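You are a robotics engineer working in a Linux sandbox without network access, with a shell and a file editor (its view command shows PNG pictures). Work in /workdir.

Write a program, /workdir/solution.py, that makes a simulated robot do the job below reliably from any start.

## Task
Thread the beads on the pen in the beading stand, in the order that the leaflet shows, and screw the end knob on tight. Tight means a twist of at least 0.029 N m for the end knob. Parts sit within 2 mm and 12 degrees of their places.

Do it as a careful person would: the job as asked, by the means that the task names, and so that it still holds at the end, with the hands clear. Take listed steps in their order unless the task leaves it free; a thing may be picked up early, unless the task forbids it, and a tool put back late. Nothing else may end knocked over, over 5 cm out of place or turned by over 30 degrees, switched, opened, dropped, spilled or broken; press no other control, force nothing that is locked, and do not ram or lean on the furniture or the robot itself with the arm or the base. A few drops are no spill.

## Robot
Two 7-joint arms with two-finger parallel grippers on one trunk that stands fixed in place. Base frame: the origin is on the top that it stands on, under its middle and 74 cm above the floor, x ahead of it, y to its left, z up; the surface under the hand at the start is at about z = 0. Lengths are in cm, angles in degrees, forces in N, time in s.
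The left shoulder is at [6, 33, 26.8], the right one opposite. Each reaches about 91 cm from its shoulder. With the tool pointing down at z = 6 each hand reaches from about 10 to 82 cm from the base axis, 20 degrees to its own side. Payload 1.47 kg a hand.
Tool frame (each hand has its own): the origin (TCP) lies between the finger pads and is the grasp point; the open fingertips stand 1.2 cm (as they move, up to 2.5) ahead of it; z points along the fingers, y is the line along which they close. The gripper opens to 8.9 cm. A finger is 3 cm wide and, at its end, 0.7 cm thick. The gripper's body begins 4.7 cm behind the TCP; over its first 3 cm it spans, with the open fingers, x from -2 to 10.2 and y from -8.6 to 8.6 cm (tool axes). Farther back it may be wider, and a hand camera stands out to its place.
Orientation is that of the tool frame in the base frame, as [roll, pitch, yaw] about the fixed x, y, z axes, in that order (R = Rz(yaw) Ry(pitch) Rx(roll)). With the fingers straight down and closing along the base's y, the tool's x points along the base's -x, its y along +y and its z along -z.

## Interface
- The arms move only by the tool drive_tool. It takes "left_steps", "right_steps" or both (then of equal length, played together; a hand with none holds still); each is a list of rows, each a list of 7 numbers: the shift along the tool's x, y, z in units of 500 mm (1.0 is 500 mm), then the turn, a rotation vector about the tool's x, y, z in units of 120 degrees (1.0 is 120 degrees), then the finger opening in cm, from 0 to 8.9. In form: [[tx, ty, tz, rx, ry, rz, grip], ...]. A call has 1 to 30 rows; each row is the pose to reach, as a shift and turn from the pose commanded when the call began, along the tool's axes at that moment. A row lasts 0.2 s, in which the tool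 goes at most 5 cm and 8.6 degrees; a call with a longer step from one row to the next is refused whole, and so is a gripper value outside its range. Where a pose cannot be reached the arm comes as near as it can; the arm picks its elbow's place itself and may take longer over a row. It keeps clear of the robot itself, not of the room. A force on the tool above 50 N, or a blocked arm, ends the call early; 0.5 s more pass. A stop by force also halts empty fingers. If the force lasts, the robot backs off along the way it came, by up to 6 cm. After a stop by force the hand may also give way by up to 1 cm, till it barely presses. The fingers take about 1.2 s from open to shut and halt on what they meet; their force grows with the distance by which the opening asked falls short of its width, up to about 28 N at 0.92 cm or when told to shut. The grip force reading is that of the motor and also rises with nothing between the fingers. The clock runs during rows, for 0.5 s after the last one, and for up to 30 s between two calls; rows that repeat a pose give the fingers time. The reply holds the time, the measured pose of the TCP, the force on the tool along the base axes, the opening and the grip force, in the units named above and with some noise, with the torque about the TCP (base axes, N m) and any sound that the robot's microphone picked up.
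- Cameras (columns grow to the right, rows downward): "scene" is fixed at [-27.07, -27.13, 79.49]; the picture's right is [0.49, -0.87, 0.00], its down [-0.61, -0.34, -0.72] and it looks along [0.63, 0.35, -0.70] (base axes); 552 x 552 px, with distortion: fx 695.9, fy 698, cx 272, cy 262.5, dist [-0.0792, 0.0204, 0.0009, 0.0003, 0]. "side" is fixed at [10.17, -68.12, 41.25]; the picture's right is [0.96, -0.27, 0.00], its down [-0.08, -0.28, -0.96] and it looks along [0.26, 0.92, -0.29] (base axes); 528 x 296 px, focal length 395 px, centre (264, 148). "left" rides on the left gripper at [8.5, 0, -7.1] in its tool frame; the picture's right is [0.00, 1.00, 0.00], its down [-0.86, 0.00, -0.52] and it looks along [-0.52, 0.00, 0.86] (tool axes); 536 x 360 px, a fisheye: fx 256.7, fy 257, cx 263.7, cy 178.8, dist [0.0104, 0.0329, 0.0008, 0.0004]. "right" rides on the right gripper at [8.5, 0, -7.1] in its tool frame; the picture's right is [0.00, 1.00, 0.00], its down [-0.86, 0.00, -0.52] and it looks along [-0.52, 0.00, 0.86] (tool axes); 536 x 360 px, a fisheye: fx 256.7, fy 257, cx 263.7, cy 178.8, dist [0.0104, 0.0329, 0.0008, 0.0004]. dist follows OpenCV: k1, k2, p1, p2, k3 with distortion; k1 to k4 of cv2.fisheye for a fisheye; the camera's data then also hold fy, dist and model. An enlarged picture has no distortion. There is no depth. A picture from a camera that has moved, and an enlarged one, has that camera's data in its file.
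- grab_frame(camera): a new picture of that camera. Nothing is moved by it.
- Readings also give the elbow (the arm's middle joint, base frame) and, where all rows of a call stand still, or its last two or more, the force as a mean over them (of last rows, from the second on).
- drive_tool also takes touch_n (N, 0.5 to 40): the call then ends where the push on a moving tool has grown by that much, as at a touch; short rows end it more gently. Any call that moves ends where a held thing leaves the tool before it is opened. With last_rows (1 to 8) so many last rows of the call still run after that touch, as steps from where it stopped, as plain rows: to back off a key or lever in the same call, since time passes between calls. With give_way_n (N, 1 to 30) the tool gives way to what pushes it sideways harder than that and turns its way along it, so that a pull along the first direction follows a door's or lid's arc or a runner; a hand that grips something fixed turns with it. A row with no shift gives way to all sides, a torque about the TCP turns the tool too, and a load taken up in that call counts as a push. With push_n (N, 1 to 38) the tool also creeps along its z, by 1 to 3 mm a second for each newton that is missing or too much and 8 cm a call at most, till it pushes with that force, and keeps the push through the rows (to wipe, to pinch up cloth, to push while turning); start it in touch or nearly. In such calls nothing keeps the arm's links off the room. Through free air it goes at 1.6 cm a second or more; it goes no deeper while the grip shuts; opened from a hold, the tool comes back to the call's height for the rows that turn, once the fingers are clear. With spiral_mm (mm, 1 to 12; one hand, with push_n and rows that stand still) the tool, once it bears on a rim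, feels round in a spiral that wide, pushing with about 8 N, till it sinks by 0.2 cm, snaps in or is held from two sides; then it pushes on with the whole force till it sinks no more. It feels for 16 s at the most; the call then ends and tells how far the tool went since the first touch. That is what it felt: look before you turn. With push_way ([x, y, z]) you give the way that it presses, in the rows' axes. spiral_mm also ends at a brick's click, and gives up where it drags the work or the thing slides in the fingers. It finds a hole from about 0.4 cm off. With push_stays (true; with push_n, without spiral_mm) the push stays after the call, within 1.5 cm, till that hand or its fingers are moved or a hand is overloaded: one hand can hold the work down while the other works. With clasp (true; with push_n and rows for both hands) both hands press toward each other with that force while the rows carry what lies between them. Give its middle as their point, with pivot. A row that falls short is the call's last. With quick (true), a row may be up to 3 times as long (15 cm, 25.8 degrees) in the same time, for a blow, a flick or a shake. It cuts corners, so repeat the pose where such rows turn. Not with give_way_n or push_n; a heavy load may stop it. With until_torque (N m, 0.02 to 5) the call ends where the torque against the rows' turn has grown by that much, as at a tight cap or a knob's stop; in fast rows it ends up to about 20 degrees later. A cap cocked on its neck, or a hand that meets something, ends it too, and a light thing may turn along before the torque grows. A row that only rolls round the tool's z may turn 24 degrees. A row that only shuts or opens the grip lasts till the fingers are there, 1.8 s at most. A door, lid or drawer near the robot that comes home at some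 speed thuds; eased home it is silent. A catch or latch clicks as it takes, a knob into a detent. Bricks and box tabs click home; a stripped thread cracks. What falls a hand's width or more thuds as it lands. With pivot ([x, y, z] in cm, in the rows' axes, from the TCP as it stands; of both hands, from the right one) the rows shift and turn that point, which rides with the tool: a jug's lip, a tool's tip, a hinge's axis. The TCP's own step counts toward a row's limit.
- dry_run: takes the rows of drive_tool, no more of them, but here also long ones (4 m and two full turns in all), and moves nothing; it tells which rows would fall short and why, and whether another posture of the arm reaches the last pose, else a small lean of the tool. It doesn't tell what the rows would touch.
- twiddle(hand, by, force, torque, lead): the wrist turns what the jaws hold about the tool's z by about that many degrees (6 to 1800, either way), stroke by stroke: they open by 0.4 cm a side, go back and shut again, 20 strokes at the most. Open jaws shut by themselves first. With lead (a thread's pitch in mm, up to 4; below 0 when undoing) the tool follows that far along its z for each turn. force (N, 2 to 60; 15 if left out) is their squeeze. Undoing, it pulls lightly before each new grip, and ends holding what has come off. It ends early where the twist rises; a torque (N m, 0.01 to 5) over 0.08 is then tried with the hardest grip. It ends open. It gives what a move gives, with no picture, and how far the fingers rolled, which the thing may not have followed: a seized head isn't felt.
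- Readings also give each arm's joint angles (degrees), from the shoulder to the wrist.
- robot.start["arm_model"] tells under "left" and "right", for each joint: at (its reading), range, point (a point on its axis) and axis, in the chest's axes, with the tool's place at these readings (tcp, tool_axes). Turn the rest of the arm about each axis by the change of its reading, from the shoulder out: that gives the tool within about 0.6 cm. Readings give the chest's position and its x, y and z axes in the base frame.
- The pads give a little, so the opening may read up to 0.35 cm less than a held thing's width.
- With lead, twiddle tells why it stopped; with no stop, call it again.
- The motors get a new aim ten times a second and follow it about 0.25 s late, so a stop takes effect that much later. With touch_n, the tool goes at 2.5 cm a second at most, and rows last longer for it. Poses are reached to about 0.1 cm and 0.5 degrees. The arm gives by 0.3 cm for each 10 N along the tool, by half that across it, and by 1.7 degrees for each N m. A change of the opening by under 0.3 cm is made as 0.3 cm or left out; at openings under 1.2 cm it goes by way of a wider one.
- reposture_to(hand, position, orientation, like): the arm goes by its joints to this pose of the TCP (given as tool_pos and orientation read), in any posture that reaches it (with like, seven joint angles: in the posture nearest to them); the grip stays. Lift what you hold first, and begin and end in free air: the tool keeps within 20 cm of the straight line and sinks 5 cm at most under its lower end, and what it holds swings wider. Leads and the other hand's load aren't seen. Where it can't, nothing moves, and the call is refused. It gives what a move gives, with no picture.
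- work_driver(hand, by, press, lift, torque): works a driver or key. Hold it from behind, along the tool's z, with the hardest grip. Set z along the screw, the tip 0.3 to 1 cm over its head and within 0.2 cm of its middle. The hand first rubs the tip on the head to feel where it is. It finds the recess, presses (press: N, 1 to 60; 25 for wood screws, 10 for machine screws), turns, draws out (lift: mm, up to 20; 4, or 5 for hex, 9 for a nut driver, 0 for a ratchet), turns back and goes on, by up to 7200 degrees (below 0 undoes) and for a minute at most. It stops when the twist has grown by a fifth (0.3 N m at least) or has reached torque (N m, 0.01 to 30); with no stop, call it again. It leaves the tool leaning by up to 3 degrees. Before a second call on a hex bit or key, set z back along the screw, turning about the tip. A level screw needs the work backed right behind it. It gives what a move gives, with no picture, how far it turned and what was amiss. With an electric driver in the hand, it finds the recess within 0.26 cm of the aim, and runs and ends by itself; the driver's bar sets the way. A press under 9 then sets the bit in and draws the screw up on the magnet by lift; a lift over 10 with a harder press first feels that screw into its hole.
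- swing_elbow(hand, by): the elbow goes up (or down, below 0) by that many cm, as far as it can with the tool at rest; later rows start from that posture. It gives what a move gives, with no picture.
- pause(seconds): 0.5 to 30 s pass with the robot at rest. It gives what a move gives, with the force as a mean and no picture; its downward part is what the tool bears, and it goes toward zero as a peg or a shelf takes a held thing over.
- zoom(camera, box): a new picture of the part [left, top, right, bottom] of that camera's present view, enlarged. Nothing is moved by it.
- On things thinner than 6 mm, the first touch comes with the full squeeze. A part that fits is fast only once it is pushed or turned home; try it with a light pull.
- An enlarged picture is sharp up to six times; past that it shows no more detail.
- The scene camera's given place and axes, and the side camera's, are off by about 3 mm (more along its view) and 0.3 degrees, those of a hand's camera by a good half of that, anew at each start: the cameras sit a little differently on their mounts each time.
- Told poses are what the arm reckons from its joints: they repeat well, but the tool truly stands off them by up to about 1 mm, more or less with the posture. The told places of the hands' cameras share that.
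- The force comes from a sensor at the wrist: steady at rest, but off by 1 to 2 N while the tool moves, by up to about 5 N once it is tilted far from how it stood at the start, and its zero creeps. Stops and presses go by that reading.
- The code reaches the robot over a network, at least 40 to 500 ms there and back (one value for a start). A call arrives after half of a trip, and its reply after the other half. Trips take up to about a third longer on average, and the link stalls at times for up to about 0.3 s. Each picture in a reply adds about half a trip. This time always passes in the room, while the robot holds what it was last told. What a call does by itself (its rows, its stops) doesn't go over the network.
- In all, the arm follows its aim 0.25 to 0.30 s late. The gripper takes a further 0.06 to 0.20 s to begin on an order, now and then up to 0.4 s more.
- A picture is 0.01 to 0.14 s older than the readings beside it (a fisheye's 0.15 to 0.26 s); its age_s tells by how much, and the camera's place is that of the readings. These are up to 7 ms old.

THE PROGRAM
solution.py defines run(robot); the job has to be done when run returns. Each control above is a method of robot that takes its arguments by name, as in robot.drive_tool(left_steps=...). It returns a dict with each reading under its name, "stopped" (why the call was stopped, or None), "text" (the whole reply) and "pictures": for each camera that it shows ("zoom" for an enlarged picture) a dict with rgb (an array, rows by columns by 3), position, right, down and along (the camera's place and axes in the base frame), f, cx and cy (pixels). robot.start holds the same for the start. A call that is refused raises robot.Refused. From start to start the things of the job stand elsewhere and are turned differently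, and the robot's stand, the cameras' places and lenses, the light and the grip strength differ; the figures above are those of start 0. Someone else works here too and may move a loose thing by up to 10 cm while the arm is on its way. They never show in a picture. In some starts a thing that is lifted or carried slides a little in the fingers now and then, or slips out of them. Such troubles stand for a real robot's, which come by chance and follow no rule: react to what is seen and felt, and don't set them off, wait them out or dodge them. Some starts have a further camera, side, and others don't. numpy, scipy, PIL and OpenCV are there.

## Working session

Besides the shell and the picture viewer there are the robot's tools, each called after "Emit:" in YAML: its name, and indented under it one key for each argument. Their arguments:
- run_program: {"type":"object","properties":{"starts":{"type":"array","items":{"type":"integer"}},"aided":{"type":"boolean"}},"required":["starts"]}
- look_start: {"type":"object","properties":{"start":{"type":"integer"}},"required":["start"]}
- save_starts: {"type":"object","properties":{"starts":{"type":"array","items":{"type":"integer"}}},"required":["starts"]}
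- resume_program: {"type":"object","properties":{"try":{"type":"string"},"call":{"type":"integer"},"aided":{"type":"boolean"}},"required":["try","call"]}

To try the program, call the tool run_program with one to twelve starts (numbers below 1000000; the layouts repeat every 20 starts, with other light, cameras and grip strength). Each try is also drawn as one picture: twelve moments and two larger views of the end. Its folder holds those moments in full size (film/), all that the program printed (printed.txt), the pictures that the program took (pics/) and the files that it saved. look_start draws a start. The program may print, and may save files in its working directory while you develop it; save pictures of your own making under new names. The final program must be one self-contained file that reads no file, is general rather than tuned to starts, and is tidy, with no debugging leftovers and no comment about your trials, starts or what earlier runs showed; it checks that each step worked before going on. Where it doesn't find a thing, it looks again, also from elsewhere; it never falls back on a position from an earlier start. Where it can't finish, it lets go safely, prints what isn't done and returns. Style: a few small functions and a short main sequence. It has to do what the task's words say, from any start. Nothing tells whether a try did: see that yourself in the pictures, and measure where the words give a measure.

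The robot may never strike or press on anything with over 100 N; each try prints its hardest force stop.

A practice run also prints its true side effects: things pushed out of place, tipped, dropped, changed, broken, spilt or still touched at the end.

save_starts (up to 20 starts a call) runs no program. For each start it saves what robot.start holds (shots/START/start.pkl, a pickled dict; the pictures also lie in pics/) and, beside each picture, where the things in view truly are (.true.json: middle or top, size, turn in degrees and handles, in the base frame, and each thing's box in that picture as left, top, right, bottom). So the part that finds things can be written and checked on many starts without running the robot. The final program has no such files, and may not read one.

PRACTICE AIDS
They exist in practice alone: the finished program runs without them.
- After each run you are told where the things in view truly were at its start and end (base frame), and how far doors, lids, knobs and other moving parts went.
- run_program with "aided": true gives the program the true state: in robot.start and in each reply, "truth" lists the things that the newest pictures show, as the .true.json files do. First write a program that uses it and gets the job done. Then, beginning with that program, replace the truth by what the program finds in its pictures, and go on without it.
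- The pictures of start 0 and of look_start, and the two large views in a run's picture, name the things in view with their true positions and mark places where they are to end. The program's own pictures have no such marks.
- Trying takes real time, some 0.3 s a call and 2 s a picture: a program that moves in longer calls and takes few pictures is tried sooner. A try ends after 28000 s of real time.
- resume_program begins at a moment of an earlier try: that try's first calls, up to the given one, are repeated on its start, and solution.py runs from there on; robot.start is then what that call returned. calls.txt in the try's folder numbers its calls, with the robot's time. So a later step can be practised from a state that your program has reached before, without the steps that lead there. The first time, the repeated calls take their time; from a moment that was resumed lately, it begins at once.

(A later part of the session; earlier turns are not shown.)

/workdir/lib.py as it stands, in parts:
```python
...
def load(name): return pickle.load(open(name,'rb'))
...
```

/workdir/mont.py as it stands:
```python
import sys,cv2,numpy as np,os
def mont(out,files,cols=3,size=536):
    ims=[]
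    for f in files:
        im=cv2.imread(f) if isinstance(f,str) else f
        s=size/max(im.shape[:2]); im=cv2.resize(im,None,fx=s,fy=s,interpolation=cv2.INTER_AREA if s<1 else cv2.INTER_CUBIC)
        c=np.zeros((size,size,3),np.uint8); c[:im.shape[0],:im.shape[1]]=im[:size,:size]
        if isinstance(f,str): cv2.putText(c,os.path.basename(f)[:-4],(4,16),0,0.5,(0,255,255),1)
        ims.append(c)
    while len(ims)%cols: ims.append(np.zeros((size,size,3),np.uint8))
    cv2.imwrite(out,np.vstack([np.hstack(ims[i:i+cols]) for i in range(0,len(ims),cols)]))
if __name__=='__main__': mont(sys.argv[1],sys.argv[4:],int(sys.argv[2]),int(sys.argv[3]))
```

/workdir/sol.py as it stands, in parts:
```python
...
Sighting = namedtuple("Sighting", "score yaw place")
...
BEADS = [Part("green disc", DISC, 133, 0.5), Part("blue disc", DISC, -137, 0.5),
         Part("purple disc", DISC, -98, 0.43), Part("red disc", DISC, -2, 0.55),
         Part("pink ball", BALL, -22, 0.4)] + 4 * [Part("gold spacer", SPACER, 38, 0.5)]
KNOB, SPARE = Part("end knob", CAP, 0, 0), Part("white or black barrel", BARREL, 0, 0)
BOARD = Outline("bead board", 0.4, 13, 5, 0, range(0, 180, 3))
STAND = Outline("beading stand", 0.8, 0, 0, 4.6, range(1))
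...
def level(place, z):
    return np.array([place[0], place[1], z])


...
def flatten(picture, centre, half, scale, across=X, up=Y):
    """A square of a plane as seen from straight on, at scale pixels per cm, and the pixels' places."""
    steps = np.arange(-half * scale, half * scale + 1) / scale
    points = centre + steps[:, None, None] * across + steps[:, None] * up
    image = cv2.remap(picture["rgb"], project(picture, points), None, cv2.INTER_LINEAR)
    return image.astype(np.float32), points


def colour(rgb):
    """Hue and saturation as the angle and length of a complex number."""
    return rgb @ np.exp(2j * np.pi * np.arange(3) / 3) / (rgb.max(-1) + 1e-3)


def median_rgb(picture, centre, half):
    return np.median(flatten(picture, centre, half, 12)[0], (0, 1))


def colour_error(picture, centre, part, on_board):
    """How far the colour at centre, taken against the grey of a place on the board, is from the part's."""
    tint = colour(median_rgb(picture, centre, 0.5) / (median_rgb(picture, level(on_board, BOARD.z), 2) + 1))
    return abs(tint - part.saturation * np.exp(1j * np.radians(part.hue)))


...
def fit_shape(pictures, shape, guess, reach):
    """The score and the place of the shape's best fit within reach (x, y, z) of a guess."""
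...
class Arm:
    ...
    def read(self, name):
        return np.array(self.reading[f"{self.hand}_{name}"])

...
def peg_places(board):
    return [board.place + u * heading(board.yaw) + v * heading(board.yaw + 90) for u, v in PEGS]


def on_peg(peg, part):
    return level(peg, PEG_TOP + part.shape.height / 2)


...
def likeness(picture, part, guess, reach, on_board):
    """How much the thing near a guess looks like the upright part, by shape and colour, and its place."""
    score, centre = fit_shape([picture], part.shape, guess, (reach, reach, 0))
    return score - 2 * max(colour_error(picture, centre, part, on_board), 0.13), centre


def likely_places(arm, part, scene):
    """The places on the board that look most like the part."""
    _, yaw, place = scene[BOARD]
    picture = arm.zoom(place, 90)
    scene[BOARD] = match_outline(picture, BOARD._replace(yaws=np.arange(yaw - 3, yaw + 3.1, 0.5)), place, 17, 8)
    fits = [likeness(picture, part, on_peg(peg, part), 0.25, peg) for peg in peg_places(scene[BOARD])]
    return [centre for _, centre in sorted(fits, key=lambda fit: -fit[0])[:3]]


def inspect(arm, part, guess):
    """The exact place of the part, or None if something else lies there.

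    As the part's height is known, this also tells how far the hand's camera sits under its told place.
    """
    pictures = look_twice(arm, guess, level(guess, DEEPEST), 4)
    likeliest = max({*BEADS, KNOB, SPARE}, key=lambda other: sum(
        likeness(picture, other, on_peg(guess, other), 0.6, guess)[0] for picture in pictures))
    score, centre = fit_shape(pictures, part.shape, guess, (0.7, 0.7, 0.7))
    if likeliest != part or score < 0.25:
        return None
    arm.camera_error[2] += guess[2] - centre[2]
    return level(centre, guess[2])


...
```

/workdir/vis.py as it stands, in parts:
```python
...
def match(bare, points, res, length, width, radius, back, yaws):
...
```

```bash
cd /workdir && grep -h "STOP\|SOUND" runs/036*/log.txt | sed 's/ j \[[^]]*\]//' | cut -c1-200 | head -40
```

```text
    #379 drive l t484.6 [23.09, 22.58, 18.85] [-180.0, 0.1, -30.7] F [0.5, -0.2, -0.2] Tz 0.01 op 1.2 STOP stopped in row 6 (left hand): the force on the tool changed by as much as was asked; the comm
    #367 drive r t532.7 [17.98, 22.52, 18.89] [180.0, 0.1, -27.0] F [0.2, -0.3, 0.5] Tz 0.0 op 1.25 STOP stopped in row 6 (right hand): the force on the tool changed by as much as was asked; the comma
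    #378 drive l t507.7 [28.12, 27.4, 18.91] [179.7, -0.2, -13.6] F [0.0, -0.1, 0.6] Tz 0.0 op 1.28 STOP stopped in row 6 (left hand): the force on the tool changed by as much as was asked; the comman
    #369 drive l t514.1 [28.02, 17.43, 18.99] [-179.7, -0.1, -34.4] F [-0.3, 0.5, 0.7] Tz 0.01 op 1.25 STOP stopped in row 6 (left hand): the force on the tool changed by as much as was asked; the com
    #497 drive r t672.3 [17.99, 27.46, 18.96] [-179.9, -0.2, -25.9] F [0.1, -0.1, -0.2] Tz 0.02 op 1.25 STOP stopped in row 5 (right hand): the force on the tool changed by as much as was asked; the c
    #381 drive r t563.6 [18.09, 27.48, 18.91] [179.8, -0.1, -11.3] F [-0.7, -0.1, -0.2] Tz 0.01 op 1.27 STOP stopped in row 6 (right hand): the force on the tool changed by as much as was asked; the c
    #369 drive l t473.9 [28.05, 22.45, 18.85] [179.7, -0.1, -25.5] F [0.5, 0.3, -0.8] Tz 0.01 op 1.31 STOP stopped in row 6 (left hand): the force on the tool changed by as much as was asked; the comm
    #369 drive l t515.8 [28.01, 22.53, 18.93] [-179.9, 0.1, -25.5] F [-0.2, -0.3, 0.3] Tz -0.01 op 1.32 STOP stopped in row 6 (left hand): the force on the tool changed by as much as was asked; the co
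    #379 drive l t614.5 [18.04, 12.49, 18.95] [179.8, 0.0, -59.3] F [-0.1, 0.5, 0.5] Tz 0.01 op 1.32 STOP stopped in row 6 (left hand): the force on the tool changed by as much as was asked; the comma
    #383 drive l t619.1 [18.05, 12.51, 18.98] [179.8, 0.0, -58.8] F [0.0, 0.8, 0.1] Tz 0.01 op 1.32 STOP stopped in row 4 (left hand): the force on the tool changed by as much as was asked; the comman
    #389 drive l t617.0 [17.92, 17.43, 18.96] [-179.9, 0.0, -51.1] F [-1.2, -1.0, 1.2] Tz 0.01 op 1.2 STOP stopped in row 6 (left hand): the force on the tool changed by as much as was asked; the comm
```

```bash
cd /workdir && grep -v "drive \|dry \|reachable\|repos\|hover\|seen_in_hand\|seen_on_rod\|ROD\|pic .*find_tip" runs/036_start404/log.txt | cut -c1-200 | awk '/^pick> /{n++} n>=1' | grep -n "" | awk -F: '1' | sed -n '/inspect .*None/,$p' | head -90
```

```text
201:  inspect  end knob [15.93 -1.81  2.9 ] = None
202:    pic z/096_inspect ([20.06  5.44  2.9 ] 45)
203:    pic z/097_inspect ([20.06  5.44  2.9 ] 45)
204:  fit_shape ( ) CAP [20.06  5.44  2.9 ] (0.700 0.700 0.700) = (0.267 [20.02  5.33  2.65])
205:  inspect  end knob [20.06  5.44  2.9 ] = None
206:    pic z/098_inspect ([20.89 14.88  2.9 ] 45)
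207:    pic z/099_inspect ([20.89 14.88  2.9 ] 45)
208:  fit_shape ( ) CAP [20.89 14.88  2.9 ] (0.700 0.700 0.700) = (0.197 [20.4  15.41  2.13])
209:  inspect  end knob [20.89 14.88  2.9 ] = None
210:    pic z/100_survey ()
211:  match_outline  bead board = (0.930 60 [17.    4.67  0.4 ])
212:  match_outline  beading stand = (0.907 0 [18.33 27.67  0.8 ])
213:  match_leaflet  (0.930 60 [17.    4.67  0.4 ]) = (0.723 -90 [37.   15.67  0.  ])
214:    pic z/101_stray_places ([17.67 16.17  1.  ] 130)
215:  stray_places  end knob  = ([13.55 -5.7   1.  ] [10.16 -2.78  1.  ] [12.27  0.86  1.  ] [8.45 1.45 1.  ])
216:    pic z/102_inspect_stray ([13.55 -5.7   1.  ] 45)
217:    pic z/103_inspect_stray ([13.55 -5.7   1.  ] 45)
218:  fit_shape ( ) CAP [13.55 -5.7   1.  ] (1 1 1) = (0.223 [13.47 -5.15  0.4 ])
219:  fit_lie ( ) CAP [13.47 -5.15  0.4 ] 1.000 0.400 = (0.211 [13.83 -5.32  1.64] 90 250)
220:  fit_shape ( ) CAP [13.55 -5.7   2.8 ] (1.300 1.300 0.300) = (0.164 [14.01 -5.22  2.3 ])
221:  inspect_stray  end knob [13.55 -5.7   1.  ]  = None
222:    pic z/104_inspect_stray ([10.16 -2.78  1.  ] 45)
223:    pic z/105_inspect_stray ([10.16 -2.78  1.  ] 45)
224:  fit_shape ( ) CAP [10.16 -2.78  1.  ] (1 1 1) = (0.201 [ 9.46 -3.14  0.8 ])
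225:  fit_lie ( ) CAP [ 9.46 -3.14  0.8 ] 1.000 0.400 = (0.240 [ 9.91 -2.92  1.64] 90 70)
226:  fit_shape ( ) CAP [10.16 -2.78  2.8 ] (1.300 1.300 0.300) = (0.166 [10.15 -2.84  2.3 ])
227:  inspect_stray  end knob [10.16 -2.78  1.  ]  = None
228:    pic z/106_inspect_stray ([12.27  0.86  1.  ] 45)
229:    pic z/107_inspect_stray ([12.27  0.86  1.  ] 45)
230:  fit_shape ( ) CAP [12.27  0.86  1.  ] (1 1 1) = (0.190 [11.73  0.6   0.64])
231:  fit_lie ( ) CAP [11.73  0.6   0.64] 1.000 0.400 = (0.236 [12.04  0.68  1.64] 90 250)
232:  fit_shape ( ) CAP [12.27  0.86  2.8 ] (1.300 1.300 0.300) = (0.161 [12.22  0.84  2.32])
233:  inspect_stray  end knob [12.27  0.86  1.  ]  = None
234:    pic z/108_inspect_stray ([8.45 1.45 1.  ] 45)
235:    pic z/109_inspect_stray ([8.45 1.45 1.  ] 45)
236:  fit_shape ( ) CAP [8.45 1.45 1.  ] (1 1 1) = (0.176 [8.57 1.33 0.79])
237:  fit_lie ( ) CAP [8.57 1.33 0.79] 0.000 0.400 = (0.179 [8.52 1.33 0.7 ] 0 0)
238:  fit_shape ( ) CAP [8.45 1.45 2.8 ] (1.300 1.300 0.300) = (0.130 [9.   2.17 3.3 ])
239:  inspect_stray  end knob [8.45 1.45 1.  ]  = None
240:    pic z/110_survey ()
241:  match_outline  bead board = (0.956 60 [17.33  4.67  0.4 ])
242:  match_outline  beading stand = (0.914 0 [18.   27.67  0.8 ])
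243:  match_leaflet  (0.956 60 [17.33  4.67  0.4 ]) = (0.687 -90 [37.33 16.67  0.  ])
244:    pic z/111_likely_places ([17.33  4.67  0.4 ] 90)
245:  match_outline  bead board [17.33  4.67  0.4 ] 17 8 = (0.586 59.500 [17.08  4.79  0.4 ])
246:  likely_places  end knob  = ([20.1   5.41  2.9 ] [16.15 -1.91  2.9 ] [24.36 12.67  2.9 ])
247:    pic z/112_inspect ([20.1   5.41  2.9 ] 45)
248:    pic z/113_inspect ([20.1   5.41  2.9 ] 45)
249:  fit_shape ( ) CAP [20.1   5.41  2.9 ] (0.700 0.700 0.700) = (0.259 [20.11  5.39  2.72])
250:  inspect  end knob [20.1   5.41  2.9 ] = None
251:    pic z/114_inspect ([16.15 -1.91  2.9 ] 45)
252:    pic z/115_inspect ([16.15 -1.91  2.9 ] 45)
253:  fit_shape ( ) CAP [16.15 -1.91  2.9 ] (0.700 0.700 0.700) = (0.246 [15.85 -1.86  2.7 ])
254:  inspect  end knob [16.15 -1.91  2.9 ] = None
255:    pic z/116_inspect ([24.36 12.67  2.9 ] 45)
256:    pic z/117_inspect ([24.36 12.67  2.9 ] 45)
257:  fit_shape ( ) CAP [24.36 12.67  2.9 ] (0.700 0.700 0.700) = (0.406 [24.27 12.67  2.86])
258:  inspect  end knob [24.36 12.67  2.9 ] = [24.27 12.67  2.9 ]
259:  grasp  [24.27 12.67  4.5 ] = True
260:  pick  end knob  = ([ 0.05 -0.04  1.63] 0)
261:set_on_rod>  end knob ([ 0.05 -0.04  1.63] 0) 16.130 
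262:  find_tip  16.130  = [18.03 27.48 17.  ]
263:    pic z/121_pen_follows ([18.03 27.48 14.5 ] 45)
264:    pic z/122_pen_follows ([18.03 27.48 14.5 ] 45)
265:RATIO 0.911
266:RATIO 5.781
267:  pen_follows  [18.03 27.48 17.  ] = True
268:  lower_on_rod  end knob [ 0.03 -0.04  1.63] [18.03 27.48 17.  ] 16.130 = True
269:  set_on_rod  end knob ([ 0.05 -0.04  1.63] 0) 16.130  = [18.03 27.48 17.  ]
270:screw_down>  [18.03 27.48 17.  ] 
271:  free_yaws  [18.03 27.48 19.1 ]  = (3.811 -56.189)
272:  screw_down  [18.03 27.48 17.  ]  = True
273:  fasten  16.130  = None
274:PRINT The beads are threaded and the end knob is tight.
275:  let_go  = None
276:END calls 743 pics 122 real 1408
```

```bash
cd /workdir && python3 mont.py /tmp/m.png 3 500 $(ls runs/036_start404/z/*likely_places.jpg | tail -2) $(ls runs/036_start402/z/*likely_places.jpg | tail -1) $(ls runs/036_start400/z/*likely_places.jpg | tail -1) $(ls runs/036_start403/z/*likely_places.jpg | tail -1) $(ls runs/036_start408/z/*likely_places.jpg | tail -1)
```

```text
(no output)
```

View /tmp/m.png

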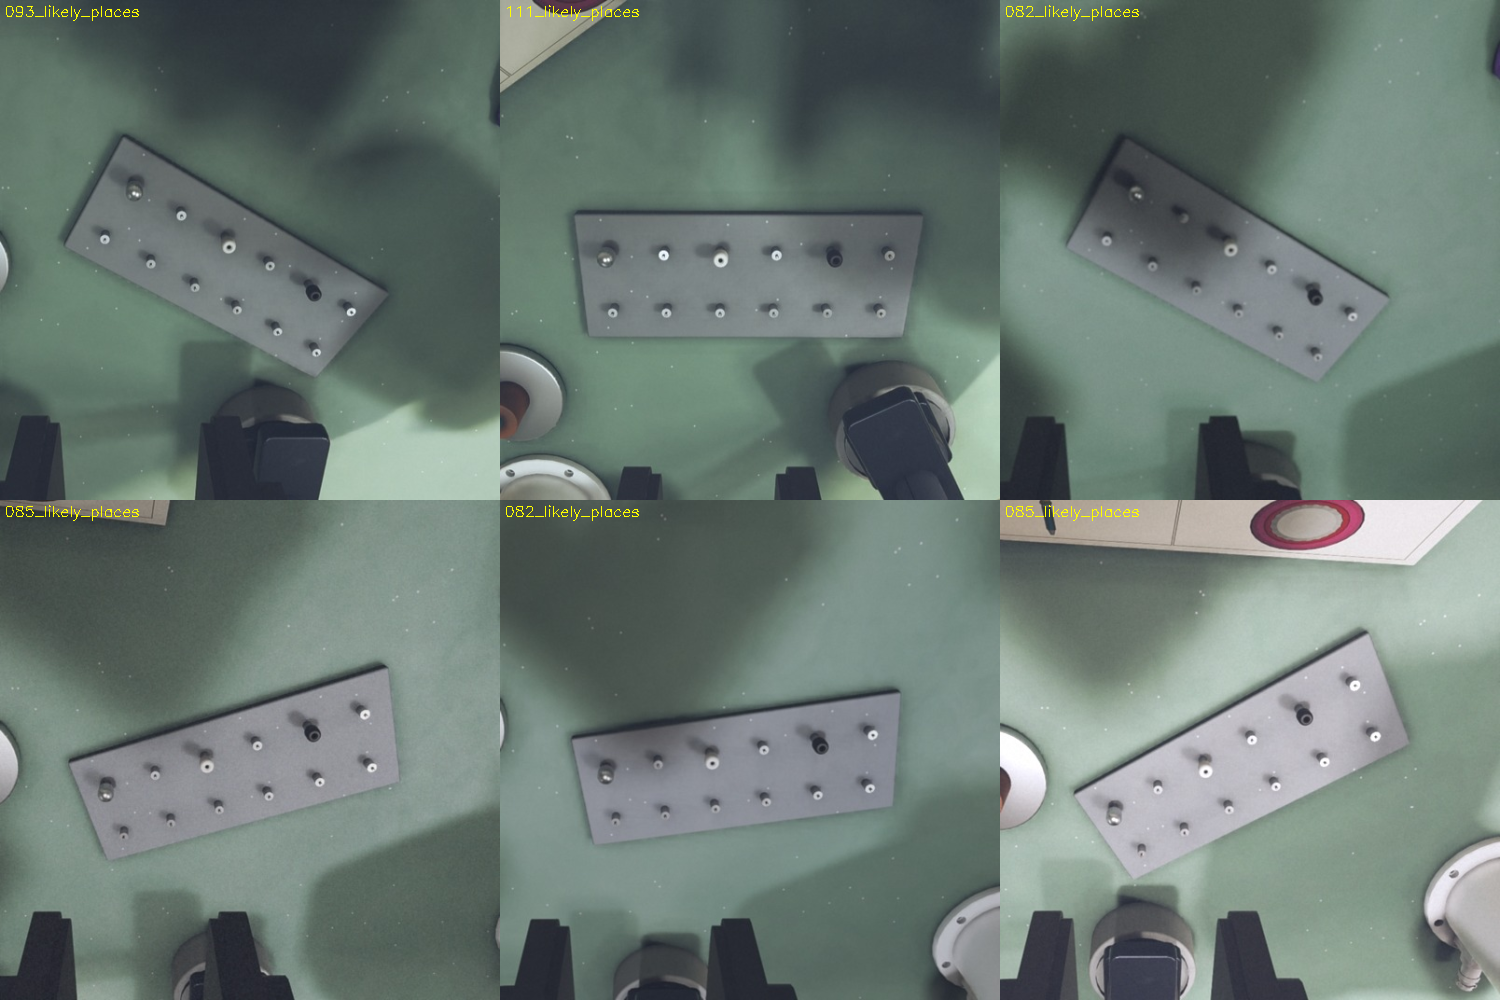

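```bash
cd /workdir && cat > t30.py <<'E'
import glob,pickle,re,sys,numpy as np
import sol as S
from multiprocessing import Pool
np.set_printoptions(suppress=True,precision=2,linewidth=200)
def one(d):
    L=open(d+'/log.txt').read().split('\n'); out=[]
    for i,l in enumerate(L):
        m=re.match(r'  inspect  (.*?) \[(.*?)\] = (.*)',l)
        if not m: continue
        pics=[re.search(r'pic (\S+)',x)[1] for x in L[max(0,i-8):i] if 'pic z' in x and '_inspect ' in x][-2:]
        P=[pickle.load(open(f'{d}/{p}.pkl','rb')) for p in pics]; g=np.array(m[2].split(),float)
        sc={o.name:sum(S.likeness(p,o,S.on_peg(g,o),0.6,g)[0] for p in P)/2 for o in {*S.BEADS,S.KNOB,S.SPARE}}
        own=sc.pop(m[1]); b=max(sc,key=sc.get)
        fs=re.search(r'= \(([\d.]+)',[x for x in L[i-3:i] if 'fit_shape' in x][-1])[1]
        out.append((d[5:],m[1],round(own,2),round(own-sc[b],3),b,float(fs),m[3]!='None'))
    return out
if __name__=='__main__':
    R=sum(Pool(8).map(one,sorted(sum((glob.glob(a) for a in sys.argv[1:]),[]))),[])
    pickle.dump(R,open('t30.pkl','wb'))
    for n in sorted({r[1] for r in R}):
        A=[r for r in R if r[1]==n and r[6]]; B=[r for r in R if r[1]==n and not r[6]]
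        print(n,'accepted margins',np.sort([r[3] for r in A])[:8],'fit',np.sort([r[5] for r in A])[:4],'| rejected',np.sort([r[3] for r in B])[::-1][:8],'fit',np.sort([r[5] for r in B])[::-1][:4])
E
nproc; time python3 t30.py 'runs/036*' 'runs/032*' 'runs/033*'
```

```text
2
blue disc accepted margins [0.34 0.34 0.35 0.37 0.39 0.4  0.42 0.45] fit [0.63 0.64 0.64 0.65] | rejected [] fit []
end knob accepted margins [0.03 0.04 0.04 0.04 0.05 0.06 0.07 0.07] fit [0.32 0.34 0.35 0.36] | rejected [ 0.03  0.03  0.02  0.02  0.01  0.    0.   -0.  ] fit [0.32 0.31 0.31 0.31]
gold spacer accepted margins [0.27 0.28 0.36 0.4  0.43 0.46 0.47 0.49] fit [0.47 0.52 0.54 0.54] | rejected [] fit []
green disc accepted margins [0.66 0.77 0.85 0.89 0.92 0.97 0.98 0.98] fit [0.5  0.52 0.55 0.59] | rejected [] fit []
pink ball accepted margins [0.1  0.3  0.38 0.39 0.41 0.42 0.44 0.46] fit [0.54 0.56 0.56 0.57] | rejected [] fit []
purple disc accepted margins [0.38 0.38 0.4  0.4  0.4  0.41 0.41 0.42] fit [0.59 0.62 0.64 0.64] | rejected [] fit []
red disc accepted margins [0.5  0.51 0.53 0.61 0.62 0.69 0.72 0.77] fit [0.57 0.64 0.64 0.65] | rejected [] fit []
real	0m41.154s
user	1m14.667s
sys	0m5.283s
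```

```bash
cd /workdir && python3 - <<'E'
import pickle
R=pickle.load(open('t30.pkl','rb'))
K=[r for r in R if r[1]=='end knob']
for r in K:
    if r[6] or (r[3]>-0.03 and r[5]>0.24): print(r)
print([r for r in R if r[1]=='pink ball' and r[3]<0.3])
E
```

```text
('032_start309', 'end knob', np.float32(0.12), np.float32(0.071), 'white or black barrel', 0.391, True)
('032_start310', 'end knob', np.float32(0.22), np.float32(0.123), 'white or black barrel', 0.363, True)
('032_start311', 'end knob', np.float32(0.13), np.float32(0.073), 'white or black barrel', 0.394, True)
('032_start312', 'end knob', np.float32(0.1), np.float32(0.048), 'white or black barrel', 0.369, True)
('032_start313', 'end knob', np.float32(0.2), np.float32(0.09), 'white or black barrel', 0.455, True)
('033_start305', 'end knob', np.float32(0.25), np.float32(0.043), 'white or black barrel', 0.507, True)
('033_start311', 'end knob', np.float32(0.14), np.float32(0.133), 'white or black barrel', 0.39, True)
('033_start314', 'end knob', np.float32(0.24), np.float32(0.139), 'white or black barrel', 0.465, True)
('033_start315', 'end knob', np.float32(0.11), np.float32(0.027), 'white or black barrel', 0.355, True)
('033_start316', 'end knob', np.float32(0.18), np.float32(0.099), 'white or black barrel', 0.428, True)
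('033_start318', 'end knob', np.float32(0.08), np.float32(0.074), 'white or black barrel', 0.365, True)
('036_start400', 'end knob', np.float32(0.09), np.float32(0.064), 'white or black barrel', 0.343, True)
('036_start401', 'end knob', np.float32(0.17), np.float32(0.134), 'white or black barrel', 0.405, True)
('036_start402', 'end knob', np.float32(0.06), np.float32(0.04), 'white or black barrel', 0.323, True)
('036_start403', 'end knob', np.float32(0.15), np.float32(0.089), 'white or black barrel', 0.405, True)
('036_start404', 'end knob', np.float32(0.15), np.float32(0.113), 'white or black barrel', 0.406, True)
('036_start405', 'end knob', np.float32(0.22), np.float32(0.043), 'white or black barrel', 0.391, True)
('036_start406', 'end knob', np.float32(0.14), np.float32(0.146), 'white or black barrel', 0.404, True)
('036_start407', 'end knob', np.float32(0.15), np.float32(0.067), 'white or black barrel', 0.374, True)
('036_start408', 'end knob', np.float32(0.11), np.float32(0.133), 'white or black barrel', 0.371, True)
('036_start409', 'end knob', np.float32(0.18), np.float32(0.127), 'white or black barrel', 0.432, True)
[('036_start405', 'pink ball', np.float64(0.08), np.float64(0.105), 'end knob', 0.614, True)]
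```

```bash
cd /workdir && python3 - <<'E'
import pickle,re,numpy as np, sol as S
R=pickle.load(open('t30.pkl','rb'))
print(sorted([(round(float(r[3]),3),r[5],r[4][:5]) for r in R if r[1]=='end knob' and not r[6] and r[5]>0.22],reverse=True)[:30])
import glob
for d in sorted(glob.glob('runs/036*')):
  L=open(d+'/log.txt').read().split('\n')
  for i,l in enumerate(L):
    m=re.match(r'  inspect  (pink ball) \[(.*?)\] = (.*)',l)
    if not m: continue
    pics=[re.search(r'pic (\S+)',x)[1] for x in L[max(0,i-8):i] if 'pic z' in x and '_inspect ' in x][-2:]
    P=[pickle.load(open(f'{d}/{p}.pkl','rb')) for p in pics]; g=np.array(m[2].split(),float)
    for p in P:
        sc,c=S.fit_shape([p],S.BALL,g,(.6,.6,0)); t=S.colour(S.median_rgb(p,c,0.5)/(S.median_rgb(p,S.level(g,S.BOARD.z),2)+1))
        print(d[5:],pics[0],round(float(sc),2),np.round(np.angle(t,deg=True)),np.round(abs(t),2),S.median_rgb(p,c,0.5),S.median_rgb(p,S.level(g,S.BOARD.z),2))
E
```

```text
[(-0.024, 0.232, 'white'), (-0.262, 0.231, 'white'), (-0.277, 0.244, 'white'), (-0.295, 0.278, 'white'), (-0.296, 0.305, 'white'), (-0.301, 0.304, 'white'), (-0.319, 0.231, 'white'), (-0.323, 0.244, 'white'), (-0.333, 0.29, 'white'), (-0.338, 0.279, 'white'), (-0.338, 0.27, 'white'), (-0.341, 0.278, 'white'), (-0.344, 0.279, 'white'), (-0.345, 0.274, 'white'), (-0.346, 0.263, 'white'), (-0.347, 0.267, 'white'), (-0.349, 0.275, 'white'), (-0.349, 0.268, 'white'), (-0.351, 0.259, 'white'), (-0.352, 0.259, 'white'), (-0.359, 0.281, 'white'), (-0.362, 0.267, 'white'), (-0.362, 0.266, 'white'), (-0.363, 0.279, 'white'), (-0.364, 0.29, 'white'), (-0.367, 0.289, 'white'), (-0.367, 0.261, 'white'), (-0.371, 0.266, 'white'), (-0.371, 0.259, 'white'), (-0.375, 0.264, 'white')]
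036_start400 z/046_inspect 0.6 -19.0 0.41 [141.  73. 101.] [82. 79. 85.]
036_start400 z/046_inspect 0.62 -18.0 0.4 [168.  88. 118.] [103.  98. 105.]
036_start401 z/044_inspect 0.6 -16.0 0.14 [169.  90. 108.] [147.  93. 106.]
036_start401 z/044_inspect 0.66 -15.0 0.39 [125.  67.  81.] [78. 74. 74.]
036_start402 z/043_inspect 0.62 -14.0 0.42 [119.  65.  85.] [67. 68. 73.]
036_start402 z/043_inspect 0.62 -14.0 0.4 [128.  69.  90.] [73. 71. 77.]
036_start403 z/043_inspect 0.63 -18.0 0.41 [128.  66.  91.] [74. 71. 77.]
036_start403 z/043_inspect 0.65 -15.0 0.4 [117.  61.  82.] [69. 65. 72.]
036_start404 z/054_inspect 0.53 -15.0 0.36 [126.  74.  95.] [79. 77. 84.]
036_start404 z/054_inspect 0.56 -15.0 0.38 [112.  66.  85.] [68. 70. 75.]
036_start405 z/045_inspect 0.63 -22.0 0.16 [85. 52. 70.] [82. 61. 76.]
036_start405 z/045_inspect 0.6 -41.0 0.12 [68. 46. 61.] [81. 63. 76.]
036_start406 z/043_inspect 0.61 -18.0 0.4 [165.  88. 119.] [ 98.  96. 103.]
036_start406 z/043_inspect 0.62 -15.0 0.38 [155.  83. 109.] [95. 89. 97.]
036_start407 z/043_inspect 0.63 -14.0 0.41 [112.  61.  80.] [62. 62. 67.]
036_start407 z/043_inspect 0.68 -15.0 0.41 [152.  81. 106.] [80. 79. 84.]
036_start408 z/046_inspect 0.61 -15.0 0.32 [147.  81. 104.] [124. 106. 119.]
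036_start408 z/046_inspect 0.55 -19.0 0.37 [204. 108. 143.] [131. 120. 128.]
036_start409 z/049_inspect 0.62 -22.0 0.39 [181.  88. 111.] [114. 100.  97.]
036_start409 z/049_inspect 0.62 -20.0 0.36 [176.  86. 107.] [119.  99.  99.]
```

```bash
cd /workdir && python3 - <<'E'
s=open('sol.py').read()
def rep(a,b):
    global s
    assert s.count(a)==1,a
    s=s.replace(a,b)
rep('''    return np.median(flatten(picture, centre, half, 12)[0], (0, 1))
''','''    """The typical shares of red, green and blue around centre, whatever the light and shade."""
    image = flatten(picture, centre, half, 12)[0] + 1
    return np.median(image / image.mean(2, keepdims=True), (0, 1))
''')
rep("median_rgb(picture, centre, 0.5) / (median_rgb(picture, level(on_board, BOARD.z), 2) + 1))","median_rgb(picture, centre, 0.5) / median_rgb(picture, level(on_board, BOARD.z), 2))")
rep('''    likeliest = max({*BEADS, KNOB, SPARE}, key=lambda other: sum(
        likeness(picture, other, on_peg(guess, other), 0.6, guess)[0] for picture in pictures))
    score, centre = fit_shape(pictures, part.shape, guess, (0.7, 0.7, 0.7))
    if likeliest != part or score < 0.25:
''','''    likenesses = {kind: np.mean([likeness(picture, kind, on_peg(guess, kind), 0.6, guess)[0] for picture in pictures])
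                  for kind in {*BEADS, KNOB, SPARE}}
    score, centre = fit_shape(pictures, part.shape, guess, (0.7, 0.7, 0.7))
    if likenesses[part] < max(likenesses.values()) - 0.08 or score < 0.26:
''')
open('sol.py','w').write(s)
E
python3 t30.py 'runs/036*' 'runs/032*' 'runs/033*'
cat > t31.py <<'E'
import glob,pickle,re,sys,numpy as np
import sol as S
from multiprocessing import Pool
np.set_printoptions(suppress=True,precision=2,linewidth=220)
def one(d):
    L=open(d+'/log.txt').read().split('\n'); out=[]; 
    for i,l in enumerate(L):
        m=re.match(r'  likely_places  (.*?)  = ',l)
        if not m: continue
        pic=[re.search(r'pic (\S+)',x)[1] for x in L[i-4:i] if 'pic z' in x][-1]
        b=re.search(r'= \([\d.]+ ([-\d.]+) \[(.*?)\]',L[i-1]); board=S.Sighting(1,float(b[1]),np.array(b[2].split(),float))
        P=pickle.load(open(f'{d}/{pic}.pkl','rb')); part=[p for p in S.BEADS+[S.KNOB] if p.name==m[1]][0]
        nxt=next((re.search(r'= \[(.*?)\]',x)[1] for x in L[i:] if re.match(r'  inspect  .*\] = \[',x)),None)
        if nxt is None or any(x.startswith('DROP') for x in L[:i]): continue
        true=np.array(nxt.split(),float)
        pegs=S.peg_places(board); sc=np.array([S.likeness(P,part,S.on_peg(p,part),0.25,p)[0] for p in pegs])
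        k=np.argmin([S.norm((p-true)[:2]) for p in pegs])
        out.append((d[5:],m[1],sc,k))
    return out
if __name__=='__main__':
    R=sum(Pool(2).map(one,sorted(sum((glob.glob(a) for a in sys.argv[1:]),[]))),[])
    pickle.dump(R,open('t31.pkl','wb'))
    for n in sorted({r[1] for r in R}):
        print(n,'ranks',np.bincount([int((r[2]>r[2][r[3]]).sum()) for r in R if r[1]==n]))
    seen=set()
    for r in R:
        if r[1]=='gold spacer' and r[0] not in seen: seen.add(r[0]); print(r[0],np.sort(r[2])[::-1][:6])
    for r in R:
        if r[1]=='end knob': print(r[0],round(r[2][r[3]],2),np.sort(r[2])[::-1][:6])
E
python3 t31.py 'runs/036*' 'runs/032*' 'runs/033*'
```

```text
blue disc accepted margins [0.33 0.34 0.36 0.37 0.38 0.39 0.4  0.43] fit [0.63 0.64 0.64 0.65] | rejected [] fit []
end knob accepted margins [0.03 0.04 0.04 0.04 0.05 0.06 0.07 0.07] fit [0.32 0.34 0.35 0.36] | rejected [ 0.03  0.03  0.02  0.02  0.01  0.    0.   -0.  ] fit [0.32 0.31 0.31 0.31]
gold spacer accepted margins [0.27 0.31 0.36 0.41 0.43 0.49 0.51 0.51] fit [0.47 0.52 0.54 0.54] | rejected [] fit []
green disc accepted margins [0.8  0.83 0.84 0.95 0.96 0.97 0.97 0.97] fit [0.5  0.52 0.55 0.59] | rejected [] fit []
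pink ball accepted margins [0.32 0.4  0.42 0.43 0.43 0.45 0.46 0.46] fit [0.54 0.56 0.56 0.57] | rejected [] fit []
purple disc accepted margins [0.37 0.39 0.4  0.4  0.4  0.41 0.41 0.41] fit [0.59 0.62 0.64 0.64] | rejected [] fit []
red disc accepted margins [0.52 0.54 0.63 0.64 0.66 0.67 0.73 0.73] fit [0.57 0.64 0.64 0.65] | rejected [] fit []
blue disc ranks [21]
end knob ranks [ 3 15  3  1  0  0  0  1]
gold spacer ranks [83  1]
green disc ranks [21]
pink ball ranks [21]
purple disc ranks [21]
red disc ranks [21]
032_start309 [ 0.38  0.35  0.34  0.33 -0.09 -0.29]
032_start310 [ 0.37  0.36  0.33  0.33 -0.03 -0.32]
032_start311 [ 0.36  0.35  0.34  0.33 -0.06 -0.27]
032_start312 [ 0.32  0.32  0.32  0.31 -0.22 -0.24]
032_start313 [ 0.37  0.35  0.33  0.32 -0.05 -0.37]
033_start305 [ 0.38  0.35  0.32  0.31 -0.13 -0.24]
033_start311 [ 0.37  0.36  0.34  0.33 -0.07 -0.26]
033_start314 [ 0.38  0.36  0.35  0.35 -0.18 -0.33]
033_start315 [ 0.35  0.35  0.34  0.33 -0.17 -0.27]
033_start316 [ 0.34  0.34  0.33  0.33 -0.18 -0.28]
033_start318 [ 0.38  0.35  0.34  0.31 -0.09 -0.31]
036_start400 [ 0.34  0.34  0.34  0.33 -0.04 -0.29]
036_start401 [ 0.4   0.38  0.38  0.35 -0.16 -0.31]
036_start402 [ 0.38  0.36  0.33  0.33 -0.16 -0.21]
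036_start403 [ 0.38  0.37  0.36  0.35 -0.09 -0.24]
036_start404 [ 0.4   0.36  0.36  0.35 -0.13 -0.22]
036_start405 [ 0.38  0.37  0.34  0.33 -0.16 -0.2 ]
036_start406 [ 0.36  0.34  0.34  0.33 -0.06 -0.3 ]
036_start407 [ 0.38  0.38  0.34  0.34 -0.19 -0.26]
036_start408 [ 0.34  0.32  0.32  0.3  -0.03 -0.32]
036_start409 [ 0.39  0.34  0.32  0.31 -0.16 -0.35]
032_start309 0.29 [ 0.36  0.29  0.08  0.01 -0.01 -0.03]
032_start310 0.22 [ 0.35  0.22  0.09 -0.02 -0.05 -0.05]
032_start311 0.17 [ 0.35  0.17  0.1   0.04 -0.01 -0.05]
032_start312 -0.05 [ 0.32  0.16  0.03 -0.03 -0.04 -0.04]
032_start312 0.13 [ 0.3   0.25  0.13 -0.02 -0.02 -0.05]
032_start313 0.34 [ 0.39  0.34  0.1   0.02 -0.02 -0.04]
033_start305 0.24 [ 0.28  0.24  0.13  0.1  -0.04 -0.06]
033_start311 0.19 [ 0.34  0.19  0.12 -0.   -0.01 -0.05]
033_start314 0.21 [ 0.39  0.21  0.1  -0.03 -0.03 -0.03]
033_start315 0.16 [ 0.37  0.16  0.1   0.02 -0.06 -0.06]
033_start316 0.31 [0.31 0.27 0.11 0.1  0.06 0.01]
033_start318 0.09 [ 0.37  0.09  0.08 -0.02 -0.05 -0.05]
036_start400 0.25 [ 0.34  0.25  0.04  0.01 -0.02 -0.03]
036_start401 0.36 [ 0.36  0.28  0.13  0.03 -0.06 -0.06]
036_start402 0.16 [ 0.36  0.18  0.16  0.05  0.01 -0.  ]
036_start403 0.25 [ 0.36  0.25  0.14  0.02 -0.   -0.02]
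036_start404 0.12 [0.32 0.14 0.12 0.12 0.1  0.09]
036_start404 0.17 [ 0.33  0.26  0.17 -0.06 -0.06 -0.07]
036_start405 0.23 [ 0.23  0.22  0.16  0.02 -0.01 -0.02]
036_start406 0.3 [ 0.33  0.3   0.07  0.03 -0.   -0.  ]
036_start407 0.31 [ 0.37  0.31  0.09  0.04 -0.03 -0.03]
036_start408 0.26 [ 0.36  0.26  0.07  0.   -0.01 -0.03]
036_start409 0.27 [ 0.37  0.27  0.08 -0.   -0.02 -0.02]
```

```bash
cd /workdir && python3 - <<'E'
s=open('sol.py').read()
def rep(a,b):
    global s
    assert s.count(a)==1,a
    s=s.replace(a,b)
rep('''    """The places on the board that look most like the part."""''','''    """The places on the board that look most like the part; of those that look alike, the nearest to the pen first."""''')
rep('''    return [centre for _, centre in sorted(fits, key=lambda fit: -fit[0])[:3]]
''','''    alike = max(score for score, _ in fits) - 0.15
    fits.sort(key=lambda fit: (-min(fit[0], alike), norm(fit[1] - scene[STAND].place)))
    return [centre for _, centre in fits[:4]]
''')
s=s.replace('median_rgb','shares')
open('sol.py','w').write(s)
E
awk 'length>120' sol.py; grep -n "shares" sol.py; cp sol.py sol_v8.py
```

```text
108:def shares(picture, centre, half):
109:    """The typical shares of red, green and blue around centre, whatever the light and shade."""
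116:    tint = colour(shares(picture, centre, 0.5) / shares(picture, level(on_board, BOARD.z), 2))
121:    return abs(wrap(np.angle(colour(shares(picture, centre, 0.45)), deg=True) - bead.hue))
```

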